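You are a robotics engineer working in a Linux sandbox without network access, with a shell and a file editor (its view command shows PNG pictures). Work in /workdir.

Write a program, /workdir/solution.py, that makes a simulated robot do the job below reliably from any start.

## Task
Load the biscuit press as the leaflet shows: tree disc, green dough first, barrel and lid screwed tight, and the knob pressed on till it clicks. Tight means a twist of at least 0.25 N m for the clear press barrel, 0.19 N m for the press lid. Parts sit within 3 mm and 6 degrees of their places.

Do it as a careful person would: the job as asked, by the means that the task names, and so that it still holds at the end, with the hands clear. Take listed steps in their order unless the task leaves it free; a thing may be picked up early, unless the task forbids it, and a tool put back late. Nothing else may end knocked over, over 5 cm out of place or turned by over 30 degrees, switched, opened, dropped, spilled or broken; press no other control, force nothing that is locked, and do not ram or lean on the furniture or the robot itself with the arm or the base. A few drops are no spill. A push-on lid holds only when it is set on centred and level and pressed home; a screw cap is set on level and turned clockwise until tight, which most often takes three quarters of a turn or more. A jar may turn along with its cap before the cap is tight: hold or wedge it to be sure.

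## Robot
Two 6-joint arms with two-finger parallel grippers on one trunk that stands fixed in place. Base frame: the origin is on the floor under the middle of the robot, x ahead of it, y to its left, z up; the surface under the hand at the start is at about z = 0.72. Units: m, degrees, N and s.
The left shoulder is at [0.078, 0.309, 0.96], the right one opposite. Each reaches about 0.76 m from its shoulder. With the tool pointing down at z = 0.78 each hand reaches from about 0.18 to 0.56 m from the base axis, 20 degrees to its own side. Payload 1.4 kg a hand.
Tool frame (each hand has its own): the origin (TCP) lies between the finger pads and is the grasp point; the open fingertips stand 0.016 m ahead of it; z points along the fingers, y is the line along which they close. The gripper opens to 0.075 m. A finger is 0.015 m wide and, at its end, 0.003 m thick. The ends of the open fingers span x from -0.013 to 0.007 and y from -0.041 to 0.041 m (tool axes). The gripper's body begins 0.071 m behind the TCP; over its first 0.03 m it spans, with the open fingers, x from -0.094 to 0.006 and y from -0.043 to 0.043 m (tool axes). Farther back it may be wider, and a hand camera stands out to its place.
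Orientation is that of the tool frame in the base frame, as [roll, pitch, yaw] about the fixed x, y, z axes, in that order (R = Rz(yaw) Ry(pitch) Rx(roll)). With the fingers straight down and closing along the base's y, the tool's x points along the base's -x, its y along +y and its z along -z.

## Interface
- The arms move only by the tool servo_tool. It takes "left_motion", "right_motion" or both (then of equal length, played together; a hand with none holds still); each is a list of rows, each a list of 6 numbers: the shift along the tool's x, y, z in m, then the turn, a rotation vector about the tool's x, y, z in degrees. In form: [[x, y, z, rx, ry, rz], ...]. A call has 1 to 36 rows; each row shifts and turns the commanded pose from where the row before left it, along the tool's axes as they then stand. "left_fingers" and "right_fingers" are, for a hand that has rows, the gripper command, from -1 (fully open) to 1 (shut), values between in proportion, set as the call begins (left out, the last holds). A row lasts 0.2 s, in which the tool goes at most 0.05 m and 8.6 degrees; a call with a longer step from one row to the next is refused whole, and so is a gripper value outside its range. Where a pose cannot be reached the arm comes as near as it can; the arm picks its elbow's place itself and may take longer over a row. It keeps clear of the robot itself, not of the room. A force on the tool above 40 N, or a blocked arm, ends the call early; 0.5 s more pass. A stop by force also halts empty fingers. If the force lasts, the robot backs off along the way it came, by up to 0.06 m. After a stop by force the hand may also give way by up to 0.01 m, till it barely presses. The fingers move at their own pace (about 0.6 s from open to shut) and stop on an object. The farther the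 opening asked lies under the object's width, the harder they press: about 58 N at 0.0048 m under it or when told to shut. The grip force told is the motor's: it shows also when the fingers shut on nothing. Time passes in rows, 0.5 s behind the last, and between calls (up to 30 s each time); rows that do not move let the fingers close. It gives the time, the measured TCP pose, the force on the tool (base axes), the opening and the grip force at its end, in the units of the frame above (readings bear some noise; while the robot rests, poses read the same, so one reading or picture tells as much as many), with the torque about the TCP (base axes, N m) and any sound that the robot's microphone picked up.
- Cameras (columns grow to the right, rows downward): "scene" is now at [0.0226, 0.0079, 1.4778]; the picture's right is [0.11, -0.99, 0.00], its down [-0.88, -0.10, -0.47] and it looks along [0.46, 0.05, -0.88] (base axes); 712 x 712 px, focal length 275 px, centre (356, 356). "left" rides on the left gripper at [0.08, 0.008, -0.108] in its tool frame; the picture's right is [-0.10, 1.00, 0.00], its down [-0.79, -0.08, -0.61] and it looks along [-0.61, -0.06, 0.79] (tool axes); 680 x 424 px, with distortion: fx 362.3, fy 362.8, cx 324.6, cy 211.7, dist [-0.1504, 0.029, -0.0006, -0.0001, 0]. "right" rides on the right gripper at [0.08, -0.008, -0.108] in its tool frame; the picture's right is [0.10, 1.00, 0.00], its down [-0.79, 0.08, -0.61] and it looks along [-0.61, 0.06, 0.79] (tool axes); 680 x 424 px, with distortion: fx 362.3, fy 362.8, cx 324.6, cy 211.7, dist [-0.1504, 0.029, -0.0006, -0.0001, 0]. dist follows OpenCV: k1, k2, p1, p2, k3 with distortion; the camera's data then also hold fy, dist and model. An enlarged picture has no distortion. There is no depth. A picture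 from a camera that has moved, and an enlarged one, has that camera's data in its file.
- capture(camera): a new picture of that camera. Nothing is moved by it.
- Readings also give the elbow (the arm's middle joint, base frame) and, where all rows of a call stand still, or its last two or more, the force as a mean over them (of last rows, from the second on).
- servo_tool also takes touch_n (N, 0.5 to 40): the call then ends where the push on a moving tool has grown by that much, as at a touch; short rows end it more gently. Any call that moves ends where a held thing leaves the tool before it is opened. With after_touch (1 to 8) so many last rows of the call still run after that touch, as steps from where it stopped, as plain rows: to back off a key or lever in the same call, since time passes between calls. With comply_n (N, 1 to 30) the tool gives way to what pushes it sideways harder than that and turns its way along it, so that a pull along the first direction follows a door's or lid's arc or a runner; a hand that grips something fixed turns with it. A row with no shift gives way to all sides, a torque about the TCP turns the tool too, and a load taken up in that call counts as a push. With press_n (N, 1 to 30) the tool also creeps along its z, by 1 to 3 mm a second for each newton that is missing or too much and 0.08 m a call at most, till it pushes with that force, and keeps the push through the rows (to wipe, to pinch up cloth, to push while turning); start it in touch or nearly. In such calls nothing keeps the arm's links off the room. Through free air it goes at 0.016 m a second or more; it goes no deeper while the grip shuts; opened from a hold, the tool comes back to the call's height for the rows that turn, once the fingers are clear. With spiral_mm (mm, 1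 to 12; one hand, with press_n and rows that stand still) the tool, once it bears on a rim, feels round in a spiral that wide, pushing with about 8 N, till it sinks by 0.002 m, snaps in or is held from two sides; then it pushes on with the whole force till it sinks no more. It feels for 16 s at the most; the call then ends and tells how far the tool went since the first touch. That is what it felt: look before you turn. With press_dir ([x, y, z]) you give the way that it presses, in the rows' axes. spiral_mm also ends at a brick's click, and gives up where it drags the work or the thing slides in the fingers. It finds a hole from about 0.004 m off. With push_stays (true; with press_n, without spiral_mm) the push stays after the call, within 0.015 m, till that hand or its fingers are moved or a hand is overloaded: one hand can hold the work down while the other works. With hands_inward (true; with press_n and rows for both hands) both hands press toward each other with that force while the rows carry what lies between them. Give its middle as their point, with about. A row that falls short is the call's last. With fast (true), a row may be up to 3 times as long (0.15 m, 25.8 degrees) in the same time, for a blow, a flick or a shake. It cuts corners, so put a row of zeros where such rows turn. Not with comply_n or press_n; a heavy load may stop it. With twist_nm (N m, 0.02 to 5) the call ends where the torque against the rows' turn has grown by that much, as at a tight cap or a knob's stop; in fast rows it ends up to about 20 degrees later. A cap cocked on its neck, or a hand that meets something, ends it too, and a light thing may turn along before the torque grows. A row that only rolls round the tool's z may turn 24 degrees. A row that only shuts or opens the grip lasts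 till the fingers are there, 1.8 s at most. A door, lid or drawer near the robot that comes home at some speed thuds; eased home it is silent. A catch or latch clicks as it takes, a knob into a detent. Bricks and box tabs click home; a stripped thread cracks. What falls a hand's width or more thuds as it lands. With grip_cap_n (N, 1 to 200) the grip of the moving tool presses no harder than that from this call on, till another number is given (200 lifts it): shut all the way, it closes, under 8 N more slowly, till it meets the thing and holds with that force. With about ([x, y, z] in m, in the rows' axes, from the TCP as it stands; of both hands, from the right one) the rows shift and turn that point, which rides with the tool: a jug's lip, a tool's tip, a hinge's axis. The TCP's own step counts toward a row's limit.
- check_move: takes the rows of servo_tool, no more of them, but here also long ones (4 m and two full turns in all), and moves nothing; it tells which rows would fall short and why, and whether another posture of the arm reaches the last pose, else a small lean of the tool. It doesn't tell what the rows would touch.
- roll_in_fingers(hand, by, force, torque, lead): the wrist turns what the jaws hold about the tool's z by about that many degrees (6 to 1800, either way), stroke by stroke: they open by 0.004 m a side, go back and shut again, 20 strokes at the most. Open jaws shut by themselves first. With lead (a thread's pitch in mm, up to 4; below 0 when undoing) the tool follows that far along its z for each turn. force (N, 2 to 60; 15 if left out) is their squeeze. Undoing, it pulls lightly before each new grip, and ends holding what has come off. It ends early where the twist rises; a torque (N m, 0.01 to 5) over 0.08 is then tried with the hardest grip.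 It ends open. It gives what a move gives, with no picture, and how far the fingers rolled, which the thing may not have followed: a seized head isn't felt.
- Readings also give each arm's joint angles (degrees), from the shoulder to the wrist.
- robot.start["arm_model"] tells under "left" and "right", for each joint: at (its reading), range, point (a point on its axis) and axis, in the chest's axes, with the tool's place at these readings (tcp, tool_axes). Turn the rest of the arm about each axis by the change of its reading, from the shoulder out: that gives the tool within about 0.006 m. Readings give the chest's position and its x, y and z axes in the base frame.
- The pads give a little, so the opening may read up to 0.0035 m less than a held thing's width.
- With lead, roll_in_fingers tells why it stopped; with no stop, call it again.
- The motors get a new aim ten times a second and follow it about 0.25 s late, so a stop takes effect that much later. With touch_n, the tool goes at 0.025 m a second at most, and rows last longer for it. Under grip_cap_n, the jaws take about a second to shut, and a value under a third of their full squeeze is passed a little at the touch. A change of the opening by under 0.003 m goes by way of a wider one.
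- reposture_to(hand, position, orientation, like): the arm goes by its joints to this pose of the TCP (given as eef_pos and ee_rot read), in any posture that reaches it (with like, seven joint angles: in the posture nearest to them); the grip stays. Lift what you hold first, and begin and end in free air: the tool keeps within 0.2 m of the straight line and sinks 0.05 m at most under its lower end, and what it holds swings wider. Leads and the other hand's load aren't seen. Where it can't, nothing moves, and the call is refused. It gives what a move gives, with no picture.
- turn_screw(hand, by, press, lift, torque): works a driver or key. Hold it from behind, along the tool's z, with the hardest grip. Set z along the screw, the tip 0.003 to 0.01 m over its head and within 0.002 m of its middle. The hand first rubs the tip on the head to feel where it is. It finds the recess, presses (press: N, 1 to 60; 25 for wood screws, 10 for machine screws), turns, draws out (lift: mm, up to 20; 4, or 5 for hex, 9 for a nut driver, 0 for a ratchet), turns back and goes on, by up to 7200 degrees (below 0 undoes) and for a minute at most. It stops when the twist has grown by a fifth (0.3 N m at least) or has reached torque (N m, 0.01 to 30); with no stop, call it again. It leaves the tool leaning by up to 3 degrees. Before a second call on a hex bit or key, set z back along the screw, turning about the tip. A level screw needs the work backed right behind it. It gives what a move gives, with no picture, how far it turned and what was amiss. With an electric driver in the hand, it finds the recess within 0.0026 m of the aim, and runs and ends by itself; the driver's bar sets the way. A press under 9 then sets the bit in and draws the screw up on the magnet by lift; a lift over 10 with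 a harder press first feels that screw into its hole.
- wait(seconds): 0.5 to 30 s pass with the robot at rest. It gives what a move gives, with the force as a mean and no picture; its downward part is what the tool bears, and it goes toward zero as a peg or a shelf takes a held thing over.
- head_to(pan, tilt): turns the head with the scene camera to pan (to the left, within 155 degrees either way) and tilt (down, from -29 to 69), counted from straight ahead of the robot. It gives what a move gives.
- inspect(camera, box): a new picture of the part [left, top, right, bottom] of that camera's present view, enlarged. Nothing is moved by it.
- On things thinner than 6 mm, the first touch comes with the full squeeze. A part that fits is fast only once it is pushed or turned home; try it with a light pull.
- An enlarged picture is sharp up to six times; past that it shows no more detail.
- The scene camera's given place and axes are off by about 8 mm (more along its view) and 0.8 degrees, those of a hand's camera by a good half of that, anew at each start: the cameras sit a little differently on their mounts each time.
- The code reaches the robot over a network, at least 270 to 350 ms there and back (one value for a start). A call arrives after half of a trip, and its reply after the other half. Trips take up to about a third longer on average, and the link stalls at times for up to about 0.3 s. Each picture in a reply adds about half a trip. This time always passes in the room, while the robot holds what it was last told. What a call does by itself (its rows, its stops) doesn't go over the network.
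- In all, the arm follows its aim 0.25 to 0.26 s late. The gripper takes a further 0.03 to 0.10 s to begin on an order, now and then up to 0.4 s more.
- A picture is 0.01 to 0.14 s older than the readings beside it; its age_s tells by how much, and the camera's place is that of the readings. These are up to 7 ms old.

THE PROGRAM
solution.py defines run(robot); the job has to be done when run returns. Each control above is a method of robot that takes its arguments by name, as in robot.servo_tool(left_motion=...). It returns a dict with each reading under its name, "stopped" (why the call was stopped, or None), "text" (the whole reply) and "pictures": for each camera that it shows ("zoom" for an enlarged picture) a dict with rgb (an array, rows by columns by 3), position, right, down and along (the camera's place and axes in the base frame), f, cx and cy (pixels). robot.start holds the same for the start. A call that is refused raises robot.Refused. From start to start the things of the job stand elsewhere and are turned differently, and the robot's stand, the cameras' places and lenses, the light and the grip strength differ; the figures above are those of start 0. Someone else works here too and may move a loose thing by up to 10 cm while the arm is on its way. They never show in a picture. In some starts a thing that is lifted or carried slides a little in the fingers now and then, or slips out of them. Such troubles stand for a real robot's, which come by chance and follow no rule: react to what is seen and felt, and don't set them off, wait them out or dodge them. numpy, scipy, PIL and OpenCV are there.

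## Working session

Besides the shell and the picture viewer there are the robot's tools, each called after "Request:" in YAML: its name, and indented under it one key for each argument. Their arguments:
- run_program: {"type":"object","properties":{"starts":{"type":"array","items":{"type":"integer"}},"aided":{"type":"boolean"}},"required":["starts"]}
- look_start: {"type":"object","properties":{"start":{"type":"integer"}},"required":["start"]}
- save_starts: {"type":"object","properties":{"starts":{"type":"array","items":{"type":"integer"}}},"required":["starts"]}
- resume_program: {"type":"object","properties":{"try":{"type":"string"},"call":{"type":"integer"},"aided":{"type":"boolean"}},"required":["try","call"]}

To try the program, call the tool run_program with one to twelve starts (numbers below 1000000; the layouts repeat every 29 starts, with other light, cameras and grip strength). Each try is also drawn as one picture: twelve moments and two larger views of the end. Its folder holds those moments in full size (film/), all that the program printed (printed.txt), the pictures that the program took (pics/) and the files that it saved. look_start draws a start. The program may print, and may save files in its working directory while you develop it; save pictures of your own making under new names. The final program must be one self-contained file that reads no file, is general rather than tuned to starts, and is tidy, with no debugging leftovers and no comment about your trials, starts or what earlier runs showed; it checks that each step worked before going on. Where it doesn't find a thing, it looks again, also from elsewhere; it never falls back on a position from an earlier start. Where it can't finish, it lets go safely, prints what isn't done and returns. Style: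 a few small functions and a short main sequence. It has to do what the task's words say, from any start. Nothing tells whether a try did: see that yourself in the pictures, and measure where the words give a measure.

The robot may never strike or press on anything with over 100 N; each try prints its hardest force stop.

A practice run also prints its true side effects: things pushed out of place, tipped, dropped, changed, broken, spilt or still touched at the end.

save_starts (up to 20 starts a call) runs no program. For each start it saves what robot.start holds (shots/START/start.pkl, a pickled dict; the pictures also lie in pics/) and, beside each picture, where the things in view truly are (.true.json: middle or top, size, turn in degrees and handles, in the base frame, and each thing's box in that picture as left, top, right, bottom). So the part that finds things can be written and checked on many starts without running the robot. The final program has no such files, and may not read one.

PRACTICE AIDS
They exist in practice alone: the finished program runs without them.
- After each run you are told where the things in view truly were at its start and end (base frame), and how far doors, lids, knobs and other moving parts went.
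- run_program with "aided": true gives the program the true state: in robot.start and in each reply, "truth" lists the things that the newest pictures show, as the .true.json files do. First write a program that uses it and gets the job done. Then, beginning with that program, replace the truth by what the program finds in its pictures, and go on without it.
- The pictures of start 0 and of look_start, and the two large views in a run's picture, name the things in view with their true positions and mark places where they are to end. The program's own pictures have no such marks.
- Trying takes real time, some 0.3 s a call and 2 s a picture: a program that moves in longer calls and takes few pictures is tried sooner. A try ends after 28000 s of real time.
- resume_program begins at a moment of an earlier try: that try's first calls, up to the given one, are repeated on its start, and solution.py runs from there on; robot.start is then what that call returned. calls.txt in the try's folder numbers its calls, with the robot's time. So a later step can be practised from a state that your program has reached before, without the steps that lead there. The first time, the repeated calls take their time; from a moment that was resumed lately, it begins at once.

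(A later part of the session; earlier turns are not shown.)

View /workdir/runs/002_start0/pics/001_zoom.png

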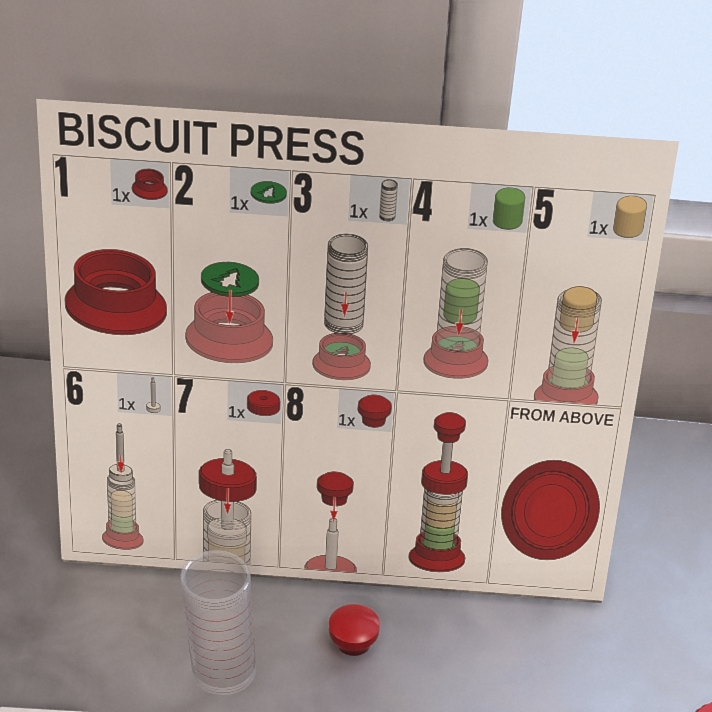

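View /workdir/runs/002_start0/pics/002_zoom.png

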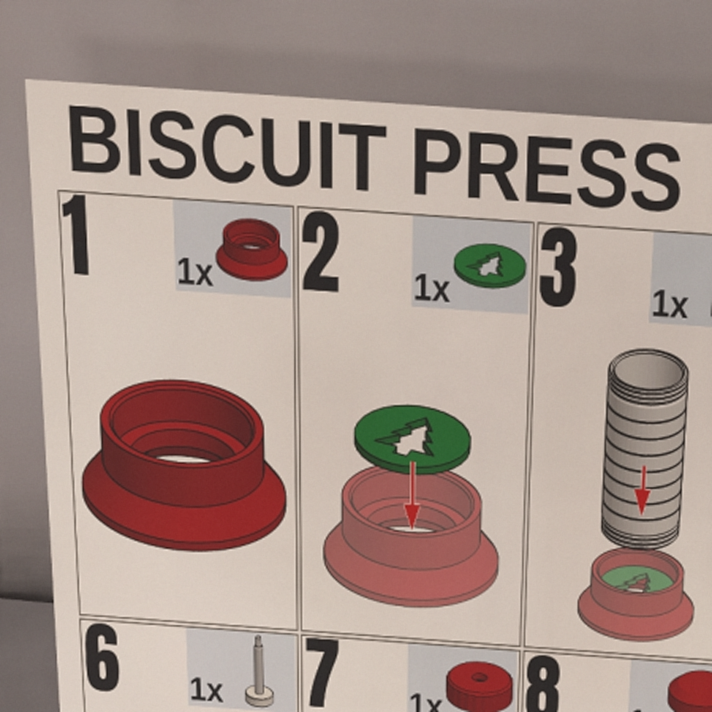

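View /workdir/runs/002_start0/pics/003_zoom.png

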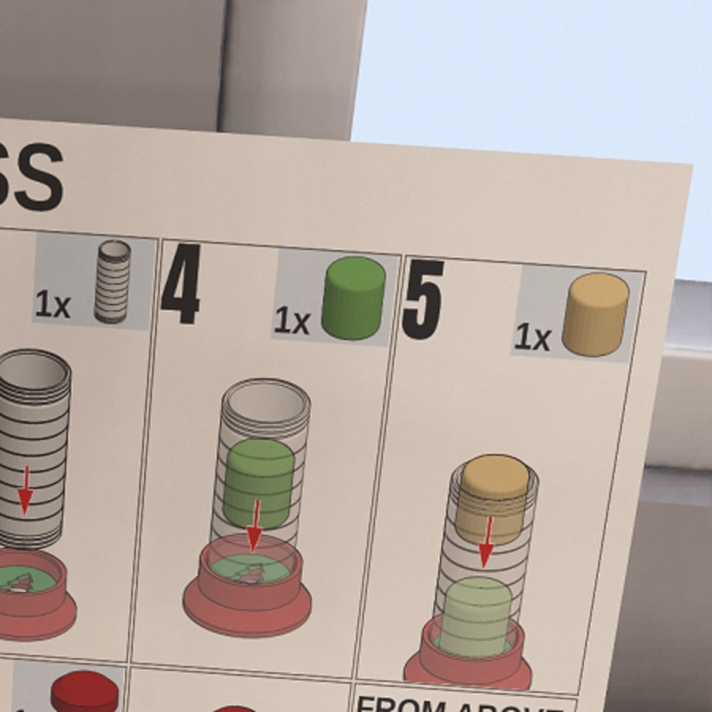

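View /workdir/runs/002_start0/pics/004_zoom.png

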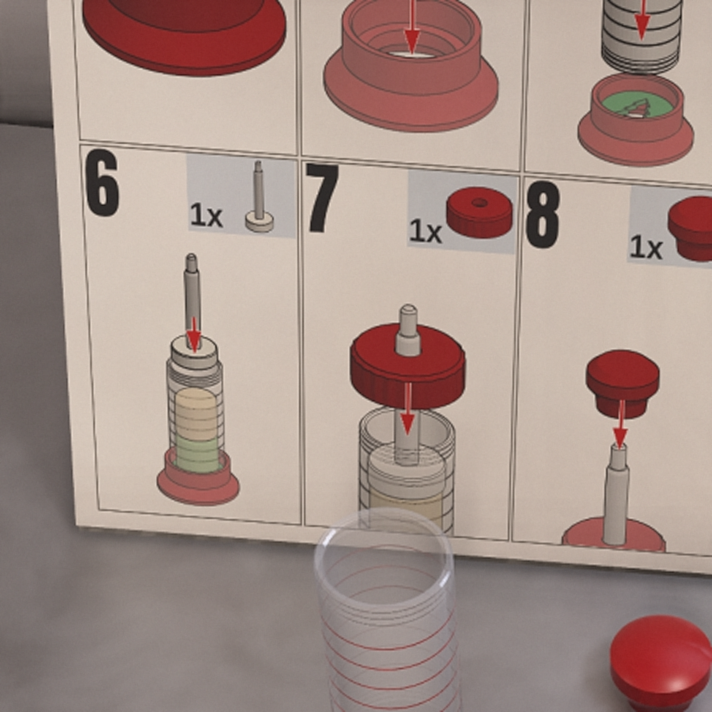

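View /workdir/runs/002_start0/pics/005_zoom.png

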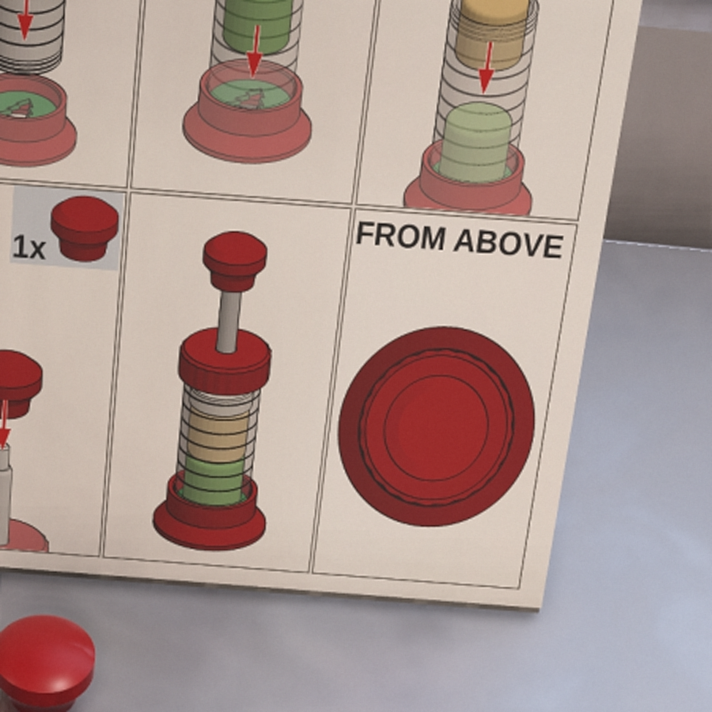

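View /workdir/runs/002_start0/pics/006_zoom.png

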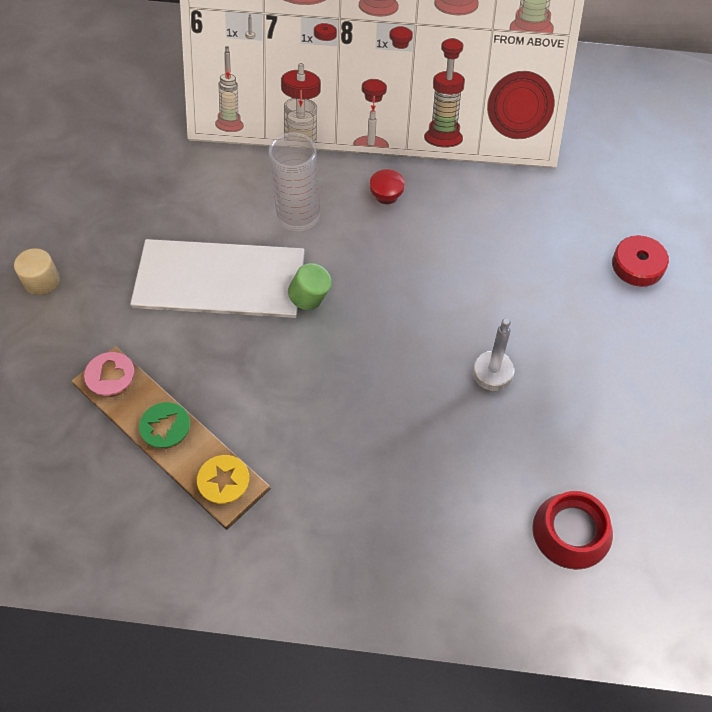

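```bash
cd /workdir; mkdir -p tmp; python3 -c "
from PIL import Image
ims=[Image.open(f'runs/002_start0/pics/00{i}_zoom.png') for i in (7,8,9)]
W=Image.new('RGB',(712*3,712))
for i,m in enumerate(ims): W.paste(m,(712*i,0))
W.save('tmp/a.png')
import json,pickle
for s in range(19):
    T={}
    for c in ('scene','left','right'):
        for t in json.load(open(f'shots/{s}/pics/000_{c}.true.json'))['things']: T.setdefault(t['name'],t)
    d=pickle.load(open(f'shots/{s}/start.pkl','rb'))
    print(s, d['left_eef_pos'], d['right_eef_pos'], d['head pan, tilt'], d['chest position'], d['pictures']['scene']['f'],d['pictures']['left']['f'])
    print('   ', '; '.join(f\"{n.split()[0][:5]}{n.split()[-1][:4]} {t['centre']}{' tilt %d'%t['tilt'] if t.get('tilt') else ''}\" for n,t in T.items()))
    if s<4: print('   ', [t['size'] for t in T.values()])
"

```

```text
0 [0.361, 0.4732, 0.9418] [0.3131, -0.2393, 1.0285] [6.5, 62.1] [0.0001, -0.0001, 0.9598] 274.9 362.3
    biscufoot [0.324, -0.14, 0.733]; treedisc [0.372, 0.242, 0.741]; greenroll [0.544, 0.133, 0.742] tilt 21; creamroll [0.529, 0.413, 0.737]; pressplun [0.479, -0.059, 0.767]; clearbarr [0.653, 0.164, 0.769]; presslid [0.633, -0.205, 0.728]; plungknob [0.693, 0.071, 0.733]; heartdisc [0.419, 0.307, 0.741]; dischold [0.372, 0.242, 0.73]; stardisc [0.325, 0.177, 0.741]; doughboar [0.556, 0.231, 0.724]
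    [[0.072, 0.072, 0.026], [0.047, 0.047, 0.003], [0.037, 0.037, 0.034], [0.037, 0.037, 0.034], [0.04, 0.04, 0.094], [0.048, 0.048, 0.098], [0.056, 0.056, 0.017], [0.038, 0.038, 0.026], [0.047, 0.047, 0.003], [0.055, 0.22, 0.02], [0.047, 0.047, 0.003], [0.085, 0.17, 0.008]]
1 [0.3329, 0.2147, 0.994] [0.2673, -0.0495, 0.94] [3.0, 59.8] [-0.0001, 0.0, 0.9598] 300.2 362.3
    biscufoot [0.413, 0.009, 0.733]; treedisc [0.365, 0.343, 0.741]; greenroll [0.68, 0.175, 0.737]; pressplun [0.506, 0.097, 0.767]; clearbarr [0.536, -0.056, 0.769]; presslid [0.47, 0.177, 0.728]; plungknob [0.274, -0.21, 0.733]; stardisc [0.349, 0.265, 0.741]; dischold [0.365, 0.343, 0.73]; heartdisc [0.381, 0.422, 0.741]; doughboar [0.56, 0.31, 0.724]
    [[0.072, 0.072, 0.026], [0.047, 0.047, 0.003], [0.037, 0.037, 0.034], [0.04, 0.04, 0.094], [0.048, 0.048, 0.098], [0.056, 0.056, 0.017], [0.038, 0.038, 0.026], [0.047, 0.047, 0.003], [0.055, 0.22, 0.02], [0.047, 0.047, 0.003], [0.085, 0.17, 0.008]]
2 [0.3645, 0.1529, 0.9416] [0.3629, -0.156, 0.9401] [5.3, 57.6] [-0.0001, 0.0001, 0.9601] 277.0 362.3
    biscufoot [0.473, 0.039, 0.733]; treedisc [0.508, 0.219, 0.741]; greenroll [0.385, 0.173, 0.737]; creamroll [0.703, -0.068, 0.737]; pressplun [0.57, -0.088, 0.767]; clearbarr [0.702, 0.193, 0.769]; presslid [0.531, -0.163, 0.728]; plungknob [0.625, -0.189, 0.733]; stardisc [0.51, 0.139, 0.741]; dischold [0.508, 0.219, 0.73]; heartdisc [0.506, 0.299, 0.741]; doughboar [0.61, 0.21, 0.724]
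    [[0.072, 0.072, 0.026], [0.047, 0.047, 0.003], [0.037, 0.037, 0.034], [0.037, 0.037, 0.034], [0.04, 0.04, 0.094], [0.048, 0.048, 0.098], [0.056, 0.056, 0.017], [0.038, 0.038, 0.026], [0.047, 0.047, 0.003], [0.055, 0.22, 0.02], [0.047, 0.047, 0.003], [0.085, 0.17, 0.008]]
3 [0.292, 0.1617, 0.9769] [0.3156, -0.1041, 0.9826] [9.8, 50.2] [-0.0001, -0.0001, 0.9599] 330.5 362.3
    biscufoot [0.343, 0.131, 0.733]; treedisc [0.316, 0.344, 0.741]; greenroll [0.484, 0.151, 0.737]; creamroll [0.493, 0.088, 0.737]; pressplun [0.628, 0.193, 0.767]; clearbarr [0.524, 0.025, 0.769]; presslid [0.581, -0.196, 0.728]; plungknob [0.451, -0.123, 0.733]; stardisc [0.277, 0.274, 0.741]; dischold [0.316, 0.344, 0.73]; heartdisc [0.354, 0.415, 0.741]; doughboar [0.51, 0.31, 0.724]
    [[0.072, 0.072, 0.026], [0.047, 0.047, 0.003], [0.037, 0.037, 0.034], [0.037, 0.037, 0.034], [0.04, 0.04, 0.094], [0.048, 0.048, 0.098], [0.056, 0.056, 0.017], [0.038, 0.038, 0.026], [0.047, 0.047, 0.003], [0.055, 0.22, 0.02], [0.047, 0.047, 0.003], [0.085, 0.17, 0.008]]
4 [0.3949, 0.405, 0.9393] [0.291, -0.2648, 1.0237] [-15.4, 58.6] [-0.0, 0.0001, 0.9599] 331.1 362.3
    biscufoot [0.48, -0.143, 0.733]; treedisc [0.66, 0.073, 0.741]; greenroll [0.594, -0.075, 0.737]; creamroll [0.519, 0.049, 0.737]; pressplun [0.499, -0.264, 0.767]; clearbarr [0.405, -0.027, 0.769]; presslid [0.463, -0.432, 0.728]; plungknob [0.308, -0.101, 0.733]
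5 [0.2737, 0.026, 0.9416] [0.3168, -0.2356, 0.9838] [-9.5, 60.1] [0.0001, -0.0002, 0.9599] 340.6 362.3
    biscufoot [0.576, -0.007, 0.733]; treedisc [0.393, 0.197, 0.741]; greenroll [0.328, 0.016, 0.737]; creamroll [0.449, 0.011, 0.737]; pressplun [0.446, -0.21, 0.767]; clearbarr [0.343, -0.196, 0.769]; presslid [0.412, -0.376, 0.728]; plungknob [0.547, -0.114, 0.733]; stardisc [0.396, 0.117, 0.741]; dischold [0.393, 0.197, 0.73]; heartdisc [0.391, 0.277, 0.741]; doughboar [0.51, 0.16, 0.724]
6 [0.3775, 0.4451, 0.9426] [0.3033, -0.2516, 0.9853] [-6.1, 62.1] [0.0, 0.0, 0.9599] 265.9 362.3
    biscufoot [0.45, -0.323, 0.733]; treedisc [0.345, 0.102, 0.741]; greenroll [0.645, 0.095, 0.737]; creamroll [0.55, 0.121, 0.745]; pressplun [0.652, -0.06, 0.767]; clearbarr [0.413, -0.13, 0.769]; presslid [0.518, -0.136, 0.728]; plungknob [0.584, -0.286, 0.733]; heartdisc [0.323, 0.179, 0.741]; stardisc [0.367, 0.025, 0.741]; doughboar [0.517, 0.141, 0.724]; dischold [0.345, 0.102, 0.73]
7 [0.3002, 0.3943, 0.9587] [0.2716, -0.2833, 0.9696] [-14.4, 54.3] [-0.0, -0.0, 0.9599] 287.9 362.3
    biscufoot [0.508, -0.095, 0.733]; treedisc [0.388, 0.111, 0.741]; greenroll [0.5, -0.206, 0.737]; creamroll [0.613, -0.107, 0.737]; pressplun [0.5, -0.295, 0.767]; clearbarr [0.62, -0.47, 0.769]; presslid [0.384, -0.059, 0.728]; plungknob [0.392, -0.437, 0.733]; heartdisc [0.415, 0.186, 0.741]; dischold [0.388, 0.111, 0.73]; stardisc [0.361, 0.035, 0.741]
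8 [0.27, 0.0353, 0.9417] [0.3182, -0.3315, 0.9969] [2.6, 56.8] [0.0, 0.0001, 0.9598] 329.4 362.3
    biscufoot [0.498, -0.196, 0.733]; treedisc [0.453, 0.2, 0.741]; greenroll [0.338, 0.013, 0.737]; creamroll [0.331, -0.059, 0.737]; pressplun [0.367, -0.166, 0.767]; clearbarr [0.519, -0.042, 0.769]; presslid [0.651, -0.319, 0.728]; plungknob [0.4, -0.257, 0.733]; stardisc [0.443, 0.121, 0.741]; dischold [0.453, 0.2, 0.73]; heartdisc [0.464, 0.279, 0.741]; doughboar [0.56, 0.16, 0.724]
9 [0.3183, 0.107, 0.9708] [0.3295, -0.218, 0.9407] [3.6, 55.1] [-0.0, 0.0001, 0.96] 348.5 362.3
    biscufoot [0.534, -0.188, 0.733]; treedisc [0.458, 0.356, 0.741]; greenroll [0.563, 0.013, 0.737]; creamroll [0.67, 0.127, 0.737]; pressplun [0.474, -0.012, 0.767]; clearbarr [0.586, 0.144, 0.769]; presslid [0.468, 0.154, 0.728]; plungknob [0.492, 0.079, 0.733]; stardisc [0.423, 0.284, 0.741]; dischold [0.458, 0.356, 0.73]; heartdisc [0.493, 0.428, 0.741]; doughboar [0.61, 0.31, 0.724]
10 [0.2747, 0.0002, 0.9426] [0.3001, -0.3291, 1.0259] [-13.1, 61.3] [-0.0001, 0.0001, 0.96] 342.3 362.3
    biscufoot [0.494, -0.274, 0.733]; treedisc [0.395, 0.206, 0.741]; greenroll [0.611, 0.163, 0.737]; creamroll [0.394, -0.159, 0.737]; pressplun [0.335, -0.429, 0.767]; clearbarr [0.256, -0.338, 0.769]; presslid [0.457, -0.059, 0.728]; plungknob [0.334, -0.03, 0.733]; stardisc [0.379, 0.128, 0.741]; dischold [0.395, 0.206, 0.73]; doughboar [0.51, 0.16, 0.724]; heartdisc [0.411, 0.284, 0.741]
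11 [0.3241, 0.0765, 0.9417] [0.2831, -0.178, 1.0007] [-1.9, 57.4] [0.0001, 0.0001, 0.96] 301.4 362.3
    biscufoot [0.348, -0.154, 0.733]; treedisc [0.365, 0.176, 0.741]; greenroll [0.623, 0.073, 0.737]; creamroll [0.576, 0.271, 0.745]; pressplun [0.631, -0.175, 0.767]; clearbarr [0.444, -0.155, 0.769]; presslid [0.524, -0.136, 0.728]; plungknob [0.42, 0.013, 0.733]; stardisc [0.398, 0.104, 0.741]; dischold [0.365, 0.176, 0.73]; heartdisc [0.332, 0.249, 0.741]; doughboar [0.569, 0.243, 0.724]
12 [0.3035, 0.1468, 0.965] [0.2661, -0.0639, 1.0099] [5.7, 62.1] [0.0001, 0.0002, 0.96] 318.9 362.3
    biscufoot [0.519, -0.124, 0.733]; treedisc [0.417, 0.333, 0.741]; greenroll [0.617, 0.285, 0.745]; creamroll [0.218, 0.162, 0.737]; pressplun [0.317, 0.193, 0.767]; clearbarr [0.467, -0.246, 0.769]; presslid [0.523, 0.035, 0.728]; plungknob [0.369, 0.104, 0.733]; stardisc [0.425, 0.253, 0.741]; dischold [0.417, 0.333, 0.73]; heartdisc [0.409, 0.412, 0.741]; doughboar [0.602, 0.285, 0.724]
13 [0.3551, 0.1771, 0.9416] [0.3529, -0.1763, 0.9409] [0.7, 56.0] [-0.0, 0.0001, 0.9599] 273.2 362.3
    biscufoot [0.408, -0.017, 0.733]; treedisc [0.335, 0.218, 0.741]; greenroll [0.593, 0.203, 0.742] tilt 21; creamroll [0.54, -0.038, 0.737]; pressplun [0.527, -0.168, 0.767]; clearbarr [0.642, -0.268, 0.769]; presslid [0.238, -0.016, 0.728]; plungknob [0.426, -0.108, 0.733]; stardisc [0.369, 0.146, 0.741]; dischold [0.335, 0.218, 0.73]; heartdisc [0.3, 0.29, 0.741]; doughboar [0.552, 0.163, 0.724]; leaflleaf [0.756, 0.016, 0.853]
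14 [0.322, 0.0963, 0.9409] [0.3554, -0.1643, 0.9411] [-11.2, 61.5] [-0.0, 0.0001, 0.96] 266.1 362.3
    biscufoot [0.541, 0.042, 0.733]; treedisc [0.4, 0.22, 0.741]; greenroll [0.712, 0.281, 0.737]; creamroll [0.645, -0.044, 0.737]; pressplun [0.535, -0.381, 0.767]; clearbarr [0.652, -0.173, 0.769]; presslid [0.406, -0.178, 0.728]; plungknob [0.557, -0.173, 0.733]; stardisc [0.443, 0.152, 0.741]; dischold [0.4, 0.22, 0.73]; heartdisc [0.358, 0.288, 0.741]; doughboar [0.61, 0.21, 0.724]
15 [0.3222, 0.2306, 0.9907] [0.3277, -0.0683, 0.9404] [14.0, 60.8] [-0.0, -0.0001, 0.9599] 275.4 362.3
    biscufoot [0.48, 0.144, 0.733]; treedisc [0.278, 0.161, 0.741]; greenroll [0.412, 0.215, 0.737]; creamroll [0.213, 0.34, 0.737]; pressplun [0.607, -0.042, 0.767]; clearbarr [0.426, 0.071, 0.769]; presslid [0.53, 0.265, 0.728]; plungknob [0.598, 0.184, 0.733]; stardisc [0.317, 0.091, 0.741]; heartdisc [0.24, 0.231, 0.741]; dischold [0.278, 0.161, 0.73]; doughboar [0.354, 0.368, 0.724]; leaflleaf [0.623, 0.506, 0.853]
16 [0.3317, 0.2135, 0.9835] [0.2691, -0.0475, 0.9744] [22.6, 60.6] [-0.0001, 0.0003, 0.9599] 364.5 362.3
    biscufoot [0.403, 0.056, 0.733]; treedisc [0.42, 0.419, 0.741]; greenroll [0.52, 0.229, 0.737]; creamroll [0.212, 0.32, 0.737]; pressplun [0.504, -0.046, 0.767]; clearbarr [0.336, 0.208, 0.769]; presslid [0.583, 0.131, 0.728]; plungknob [0.439, 0.149, 0.733]; stardisc [0.417, 0.339, 0.741]; dischold [0.42, 0.419, 0.73]; doughboar [0.51, 0.41, 0.724]; heartdisc [0.423, 0.499, 0.741]
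17 [0.3063, 0.1358, 0.9893] [0.3524, -0.1775, 0.9408] [4.2, 60.4] [0.0001, 0.0, 0.96] 276.8 362.3
    biscufoot [0.339, -0.074, 0.733]; treedisc [0.362, 0.112, 0.741]; greenroll [0.591, 0.33, 0.737]; creamroll [0.544, 0.235, 0.745]; pressplun [0.609, -0.127, 0.767]; clearbarr [0.53, -0.107, 0.769]; presslid [0.486, -0.25, 0.728]; plungknob [0.469, 0.024, 0.733]; heartdisc [0.359, 0.192, 0.741]; dischold [0.362, 0.112, 0.73]; stardisc [0.366, 0.032, 0.741]; doughboar [0.534, 0.191, 0.724]
18 [0.272, 0.0347, 0.9414] [0.3183, -0.2327, 0.9389] [0.7, 59.5] [0.0001, -0.0001, 0.9597] 338.5 362.3
    biscufoot [0.498, -0.321, 0.733]; treedisc [0.334, 0.107, 0.741]; greenroll [0.324, 0.339, 0.737]; creamroll [0.51, 0.028, 0.737]; pressplun [0.454, -0.13, 0.767]; clearbarr [0.622, -0.259, 0.769]; presslid [0.34, -0.126, 0.728]; plungknob [0.557, -0.117, 0.733]; stardisc [0.293, 0.039, 0.741]; dischold [0.334, 0.107, 0.73]; heartdisc [0.376, 0.176, 0.741]; doughboar [0.51, 0.21, 0.724]
```

View /workdir/tmp/a.png

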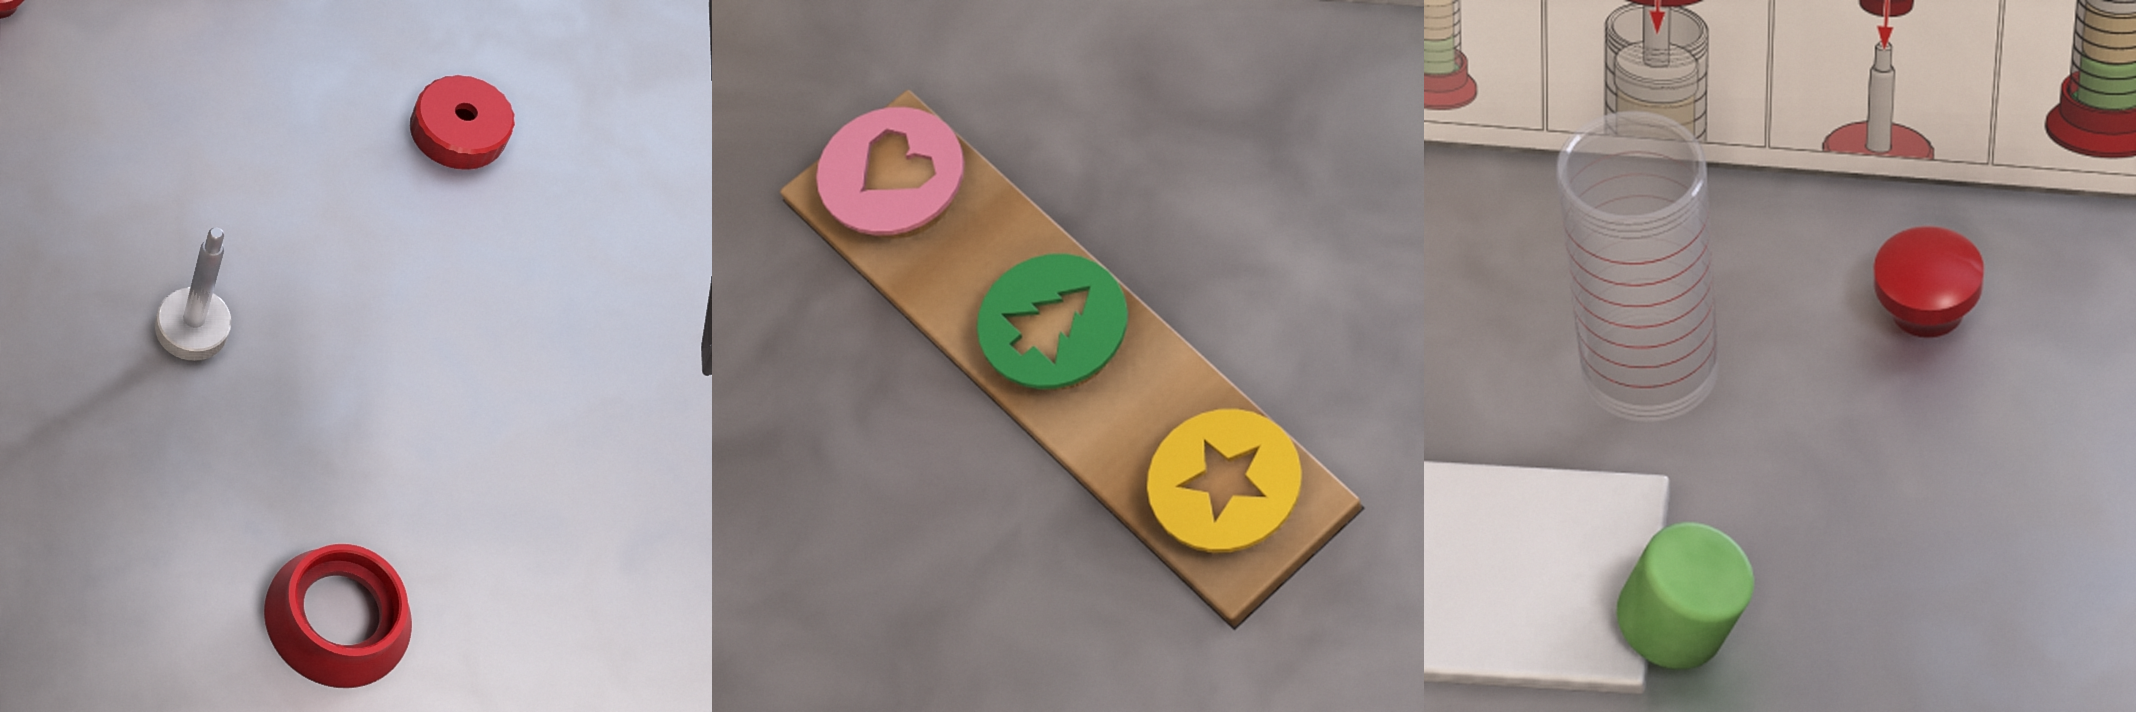

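```bash
cd /workdir; python3 -c "
from PIL import Image
import pickle
for k,ss in enumerate([range(1,10),range(10,19)]):
    W=Image.new('RGB',(712*3,500*3))
    for i,s in enumerate(ss):
        d=pickle.load(open(f'shots/{s}/start.pkl','rb'))
        W.paste(Image.fromarray(d['pictures']['scene']['rgb'][50:550]),(712*(i%3),500*(i//3)))
    W.save(f'tmp/b{k}.png')
"

```

```text
(no output)
```

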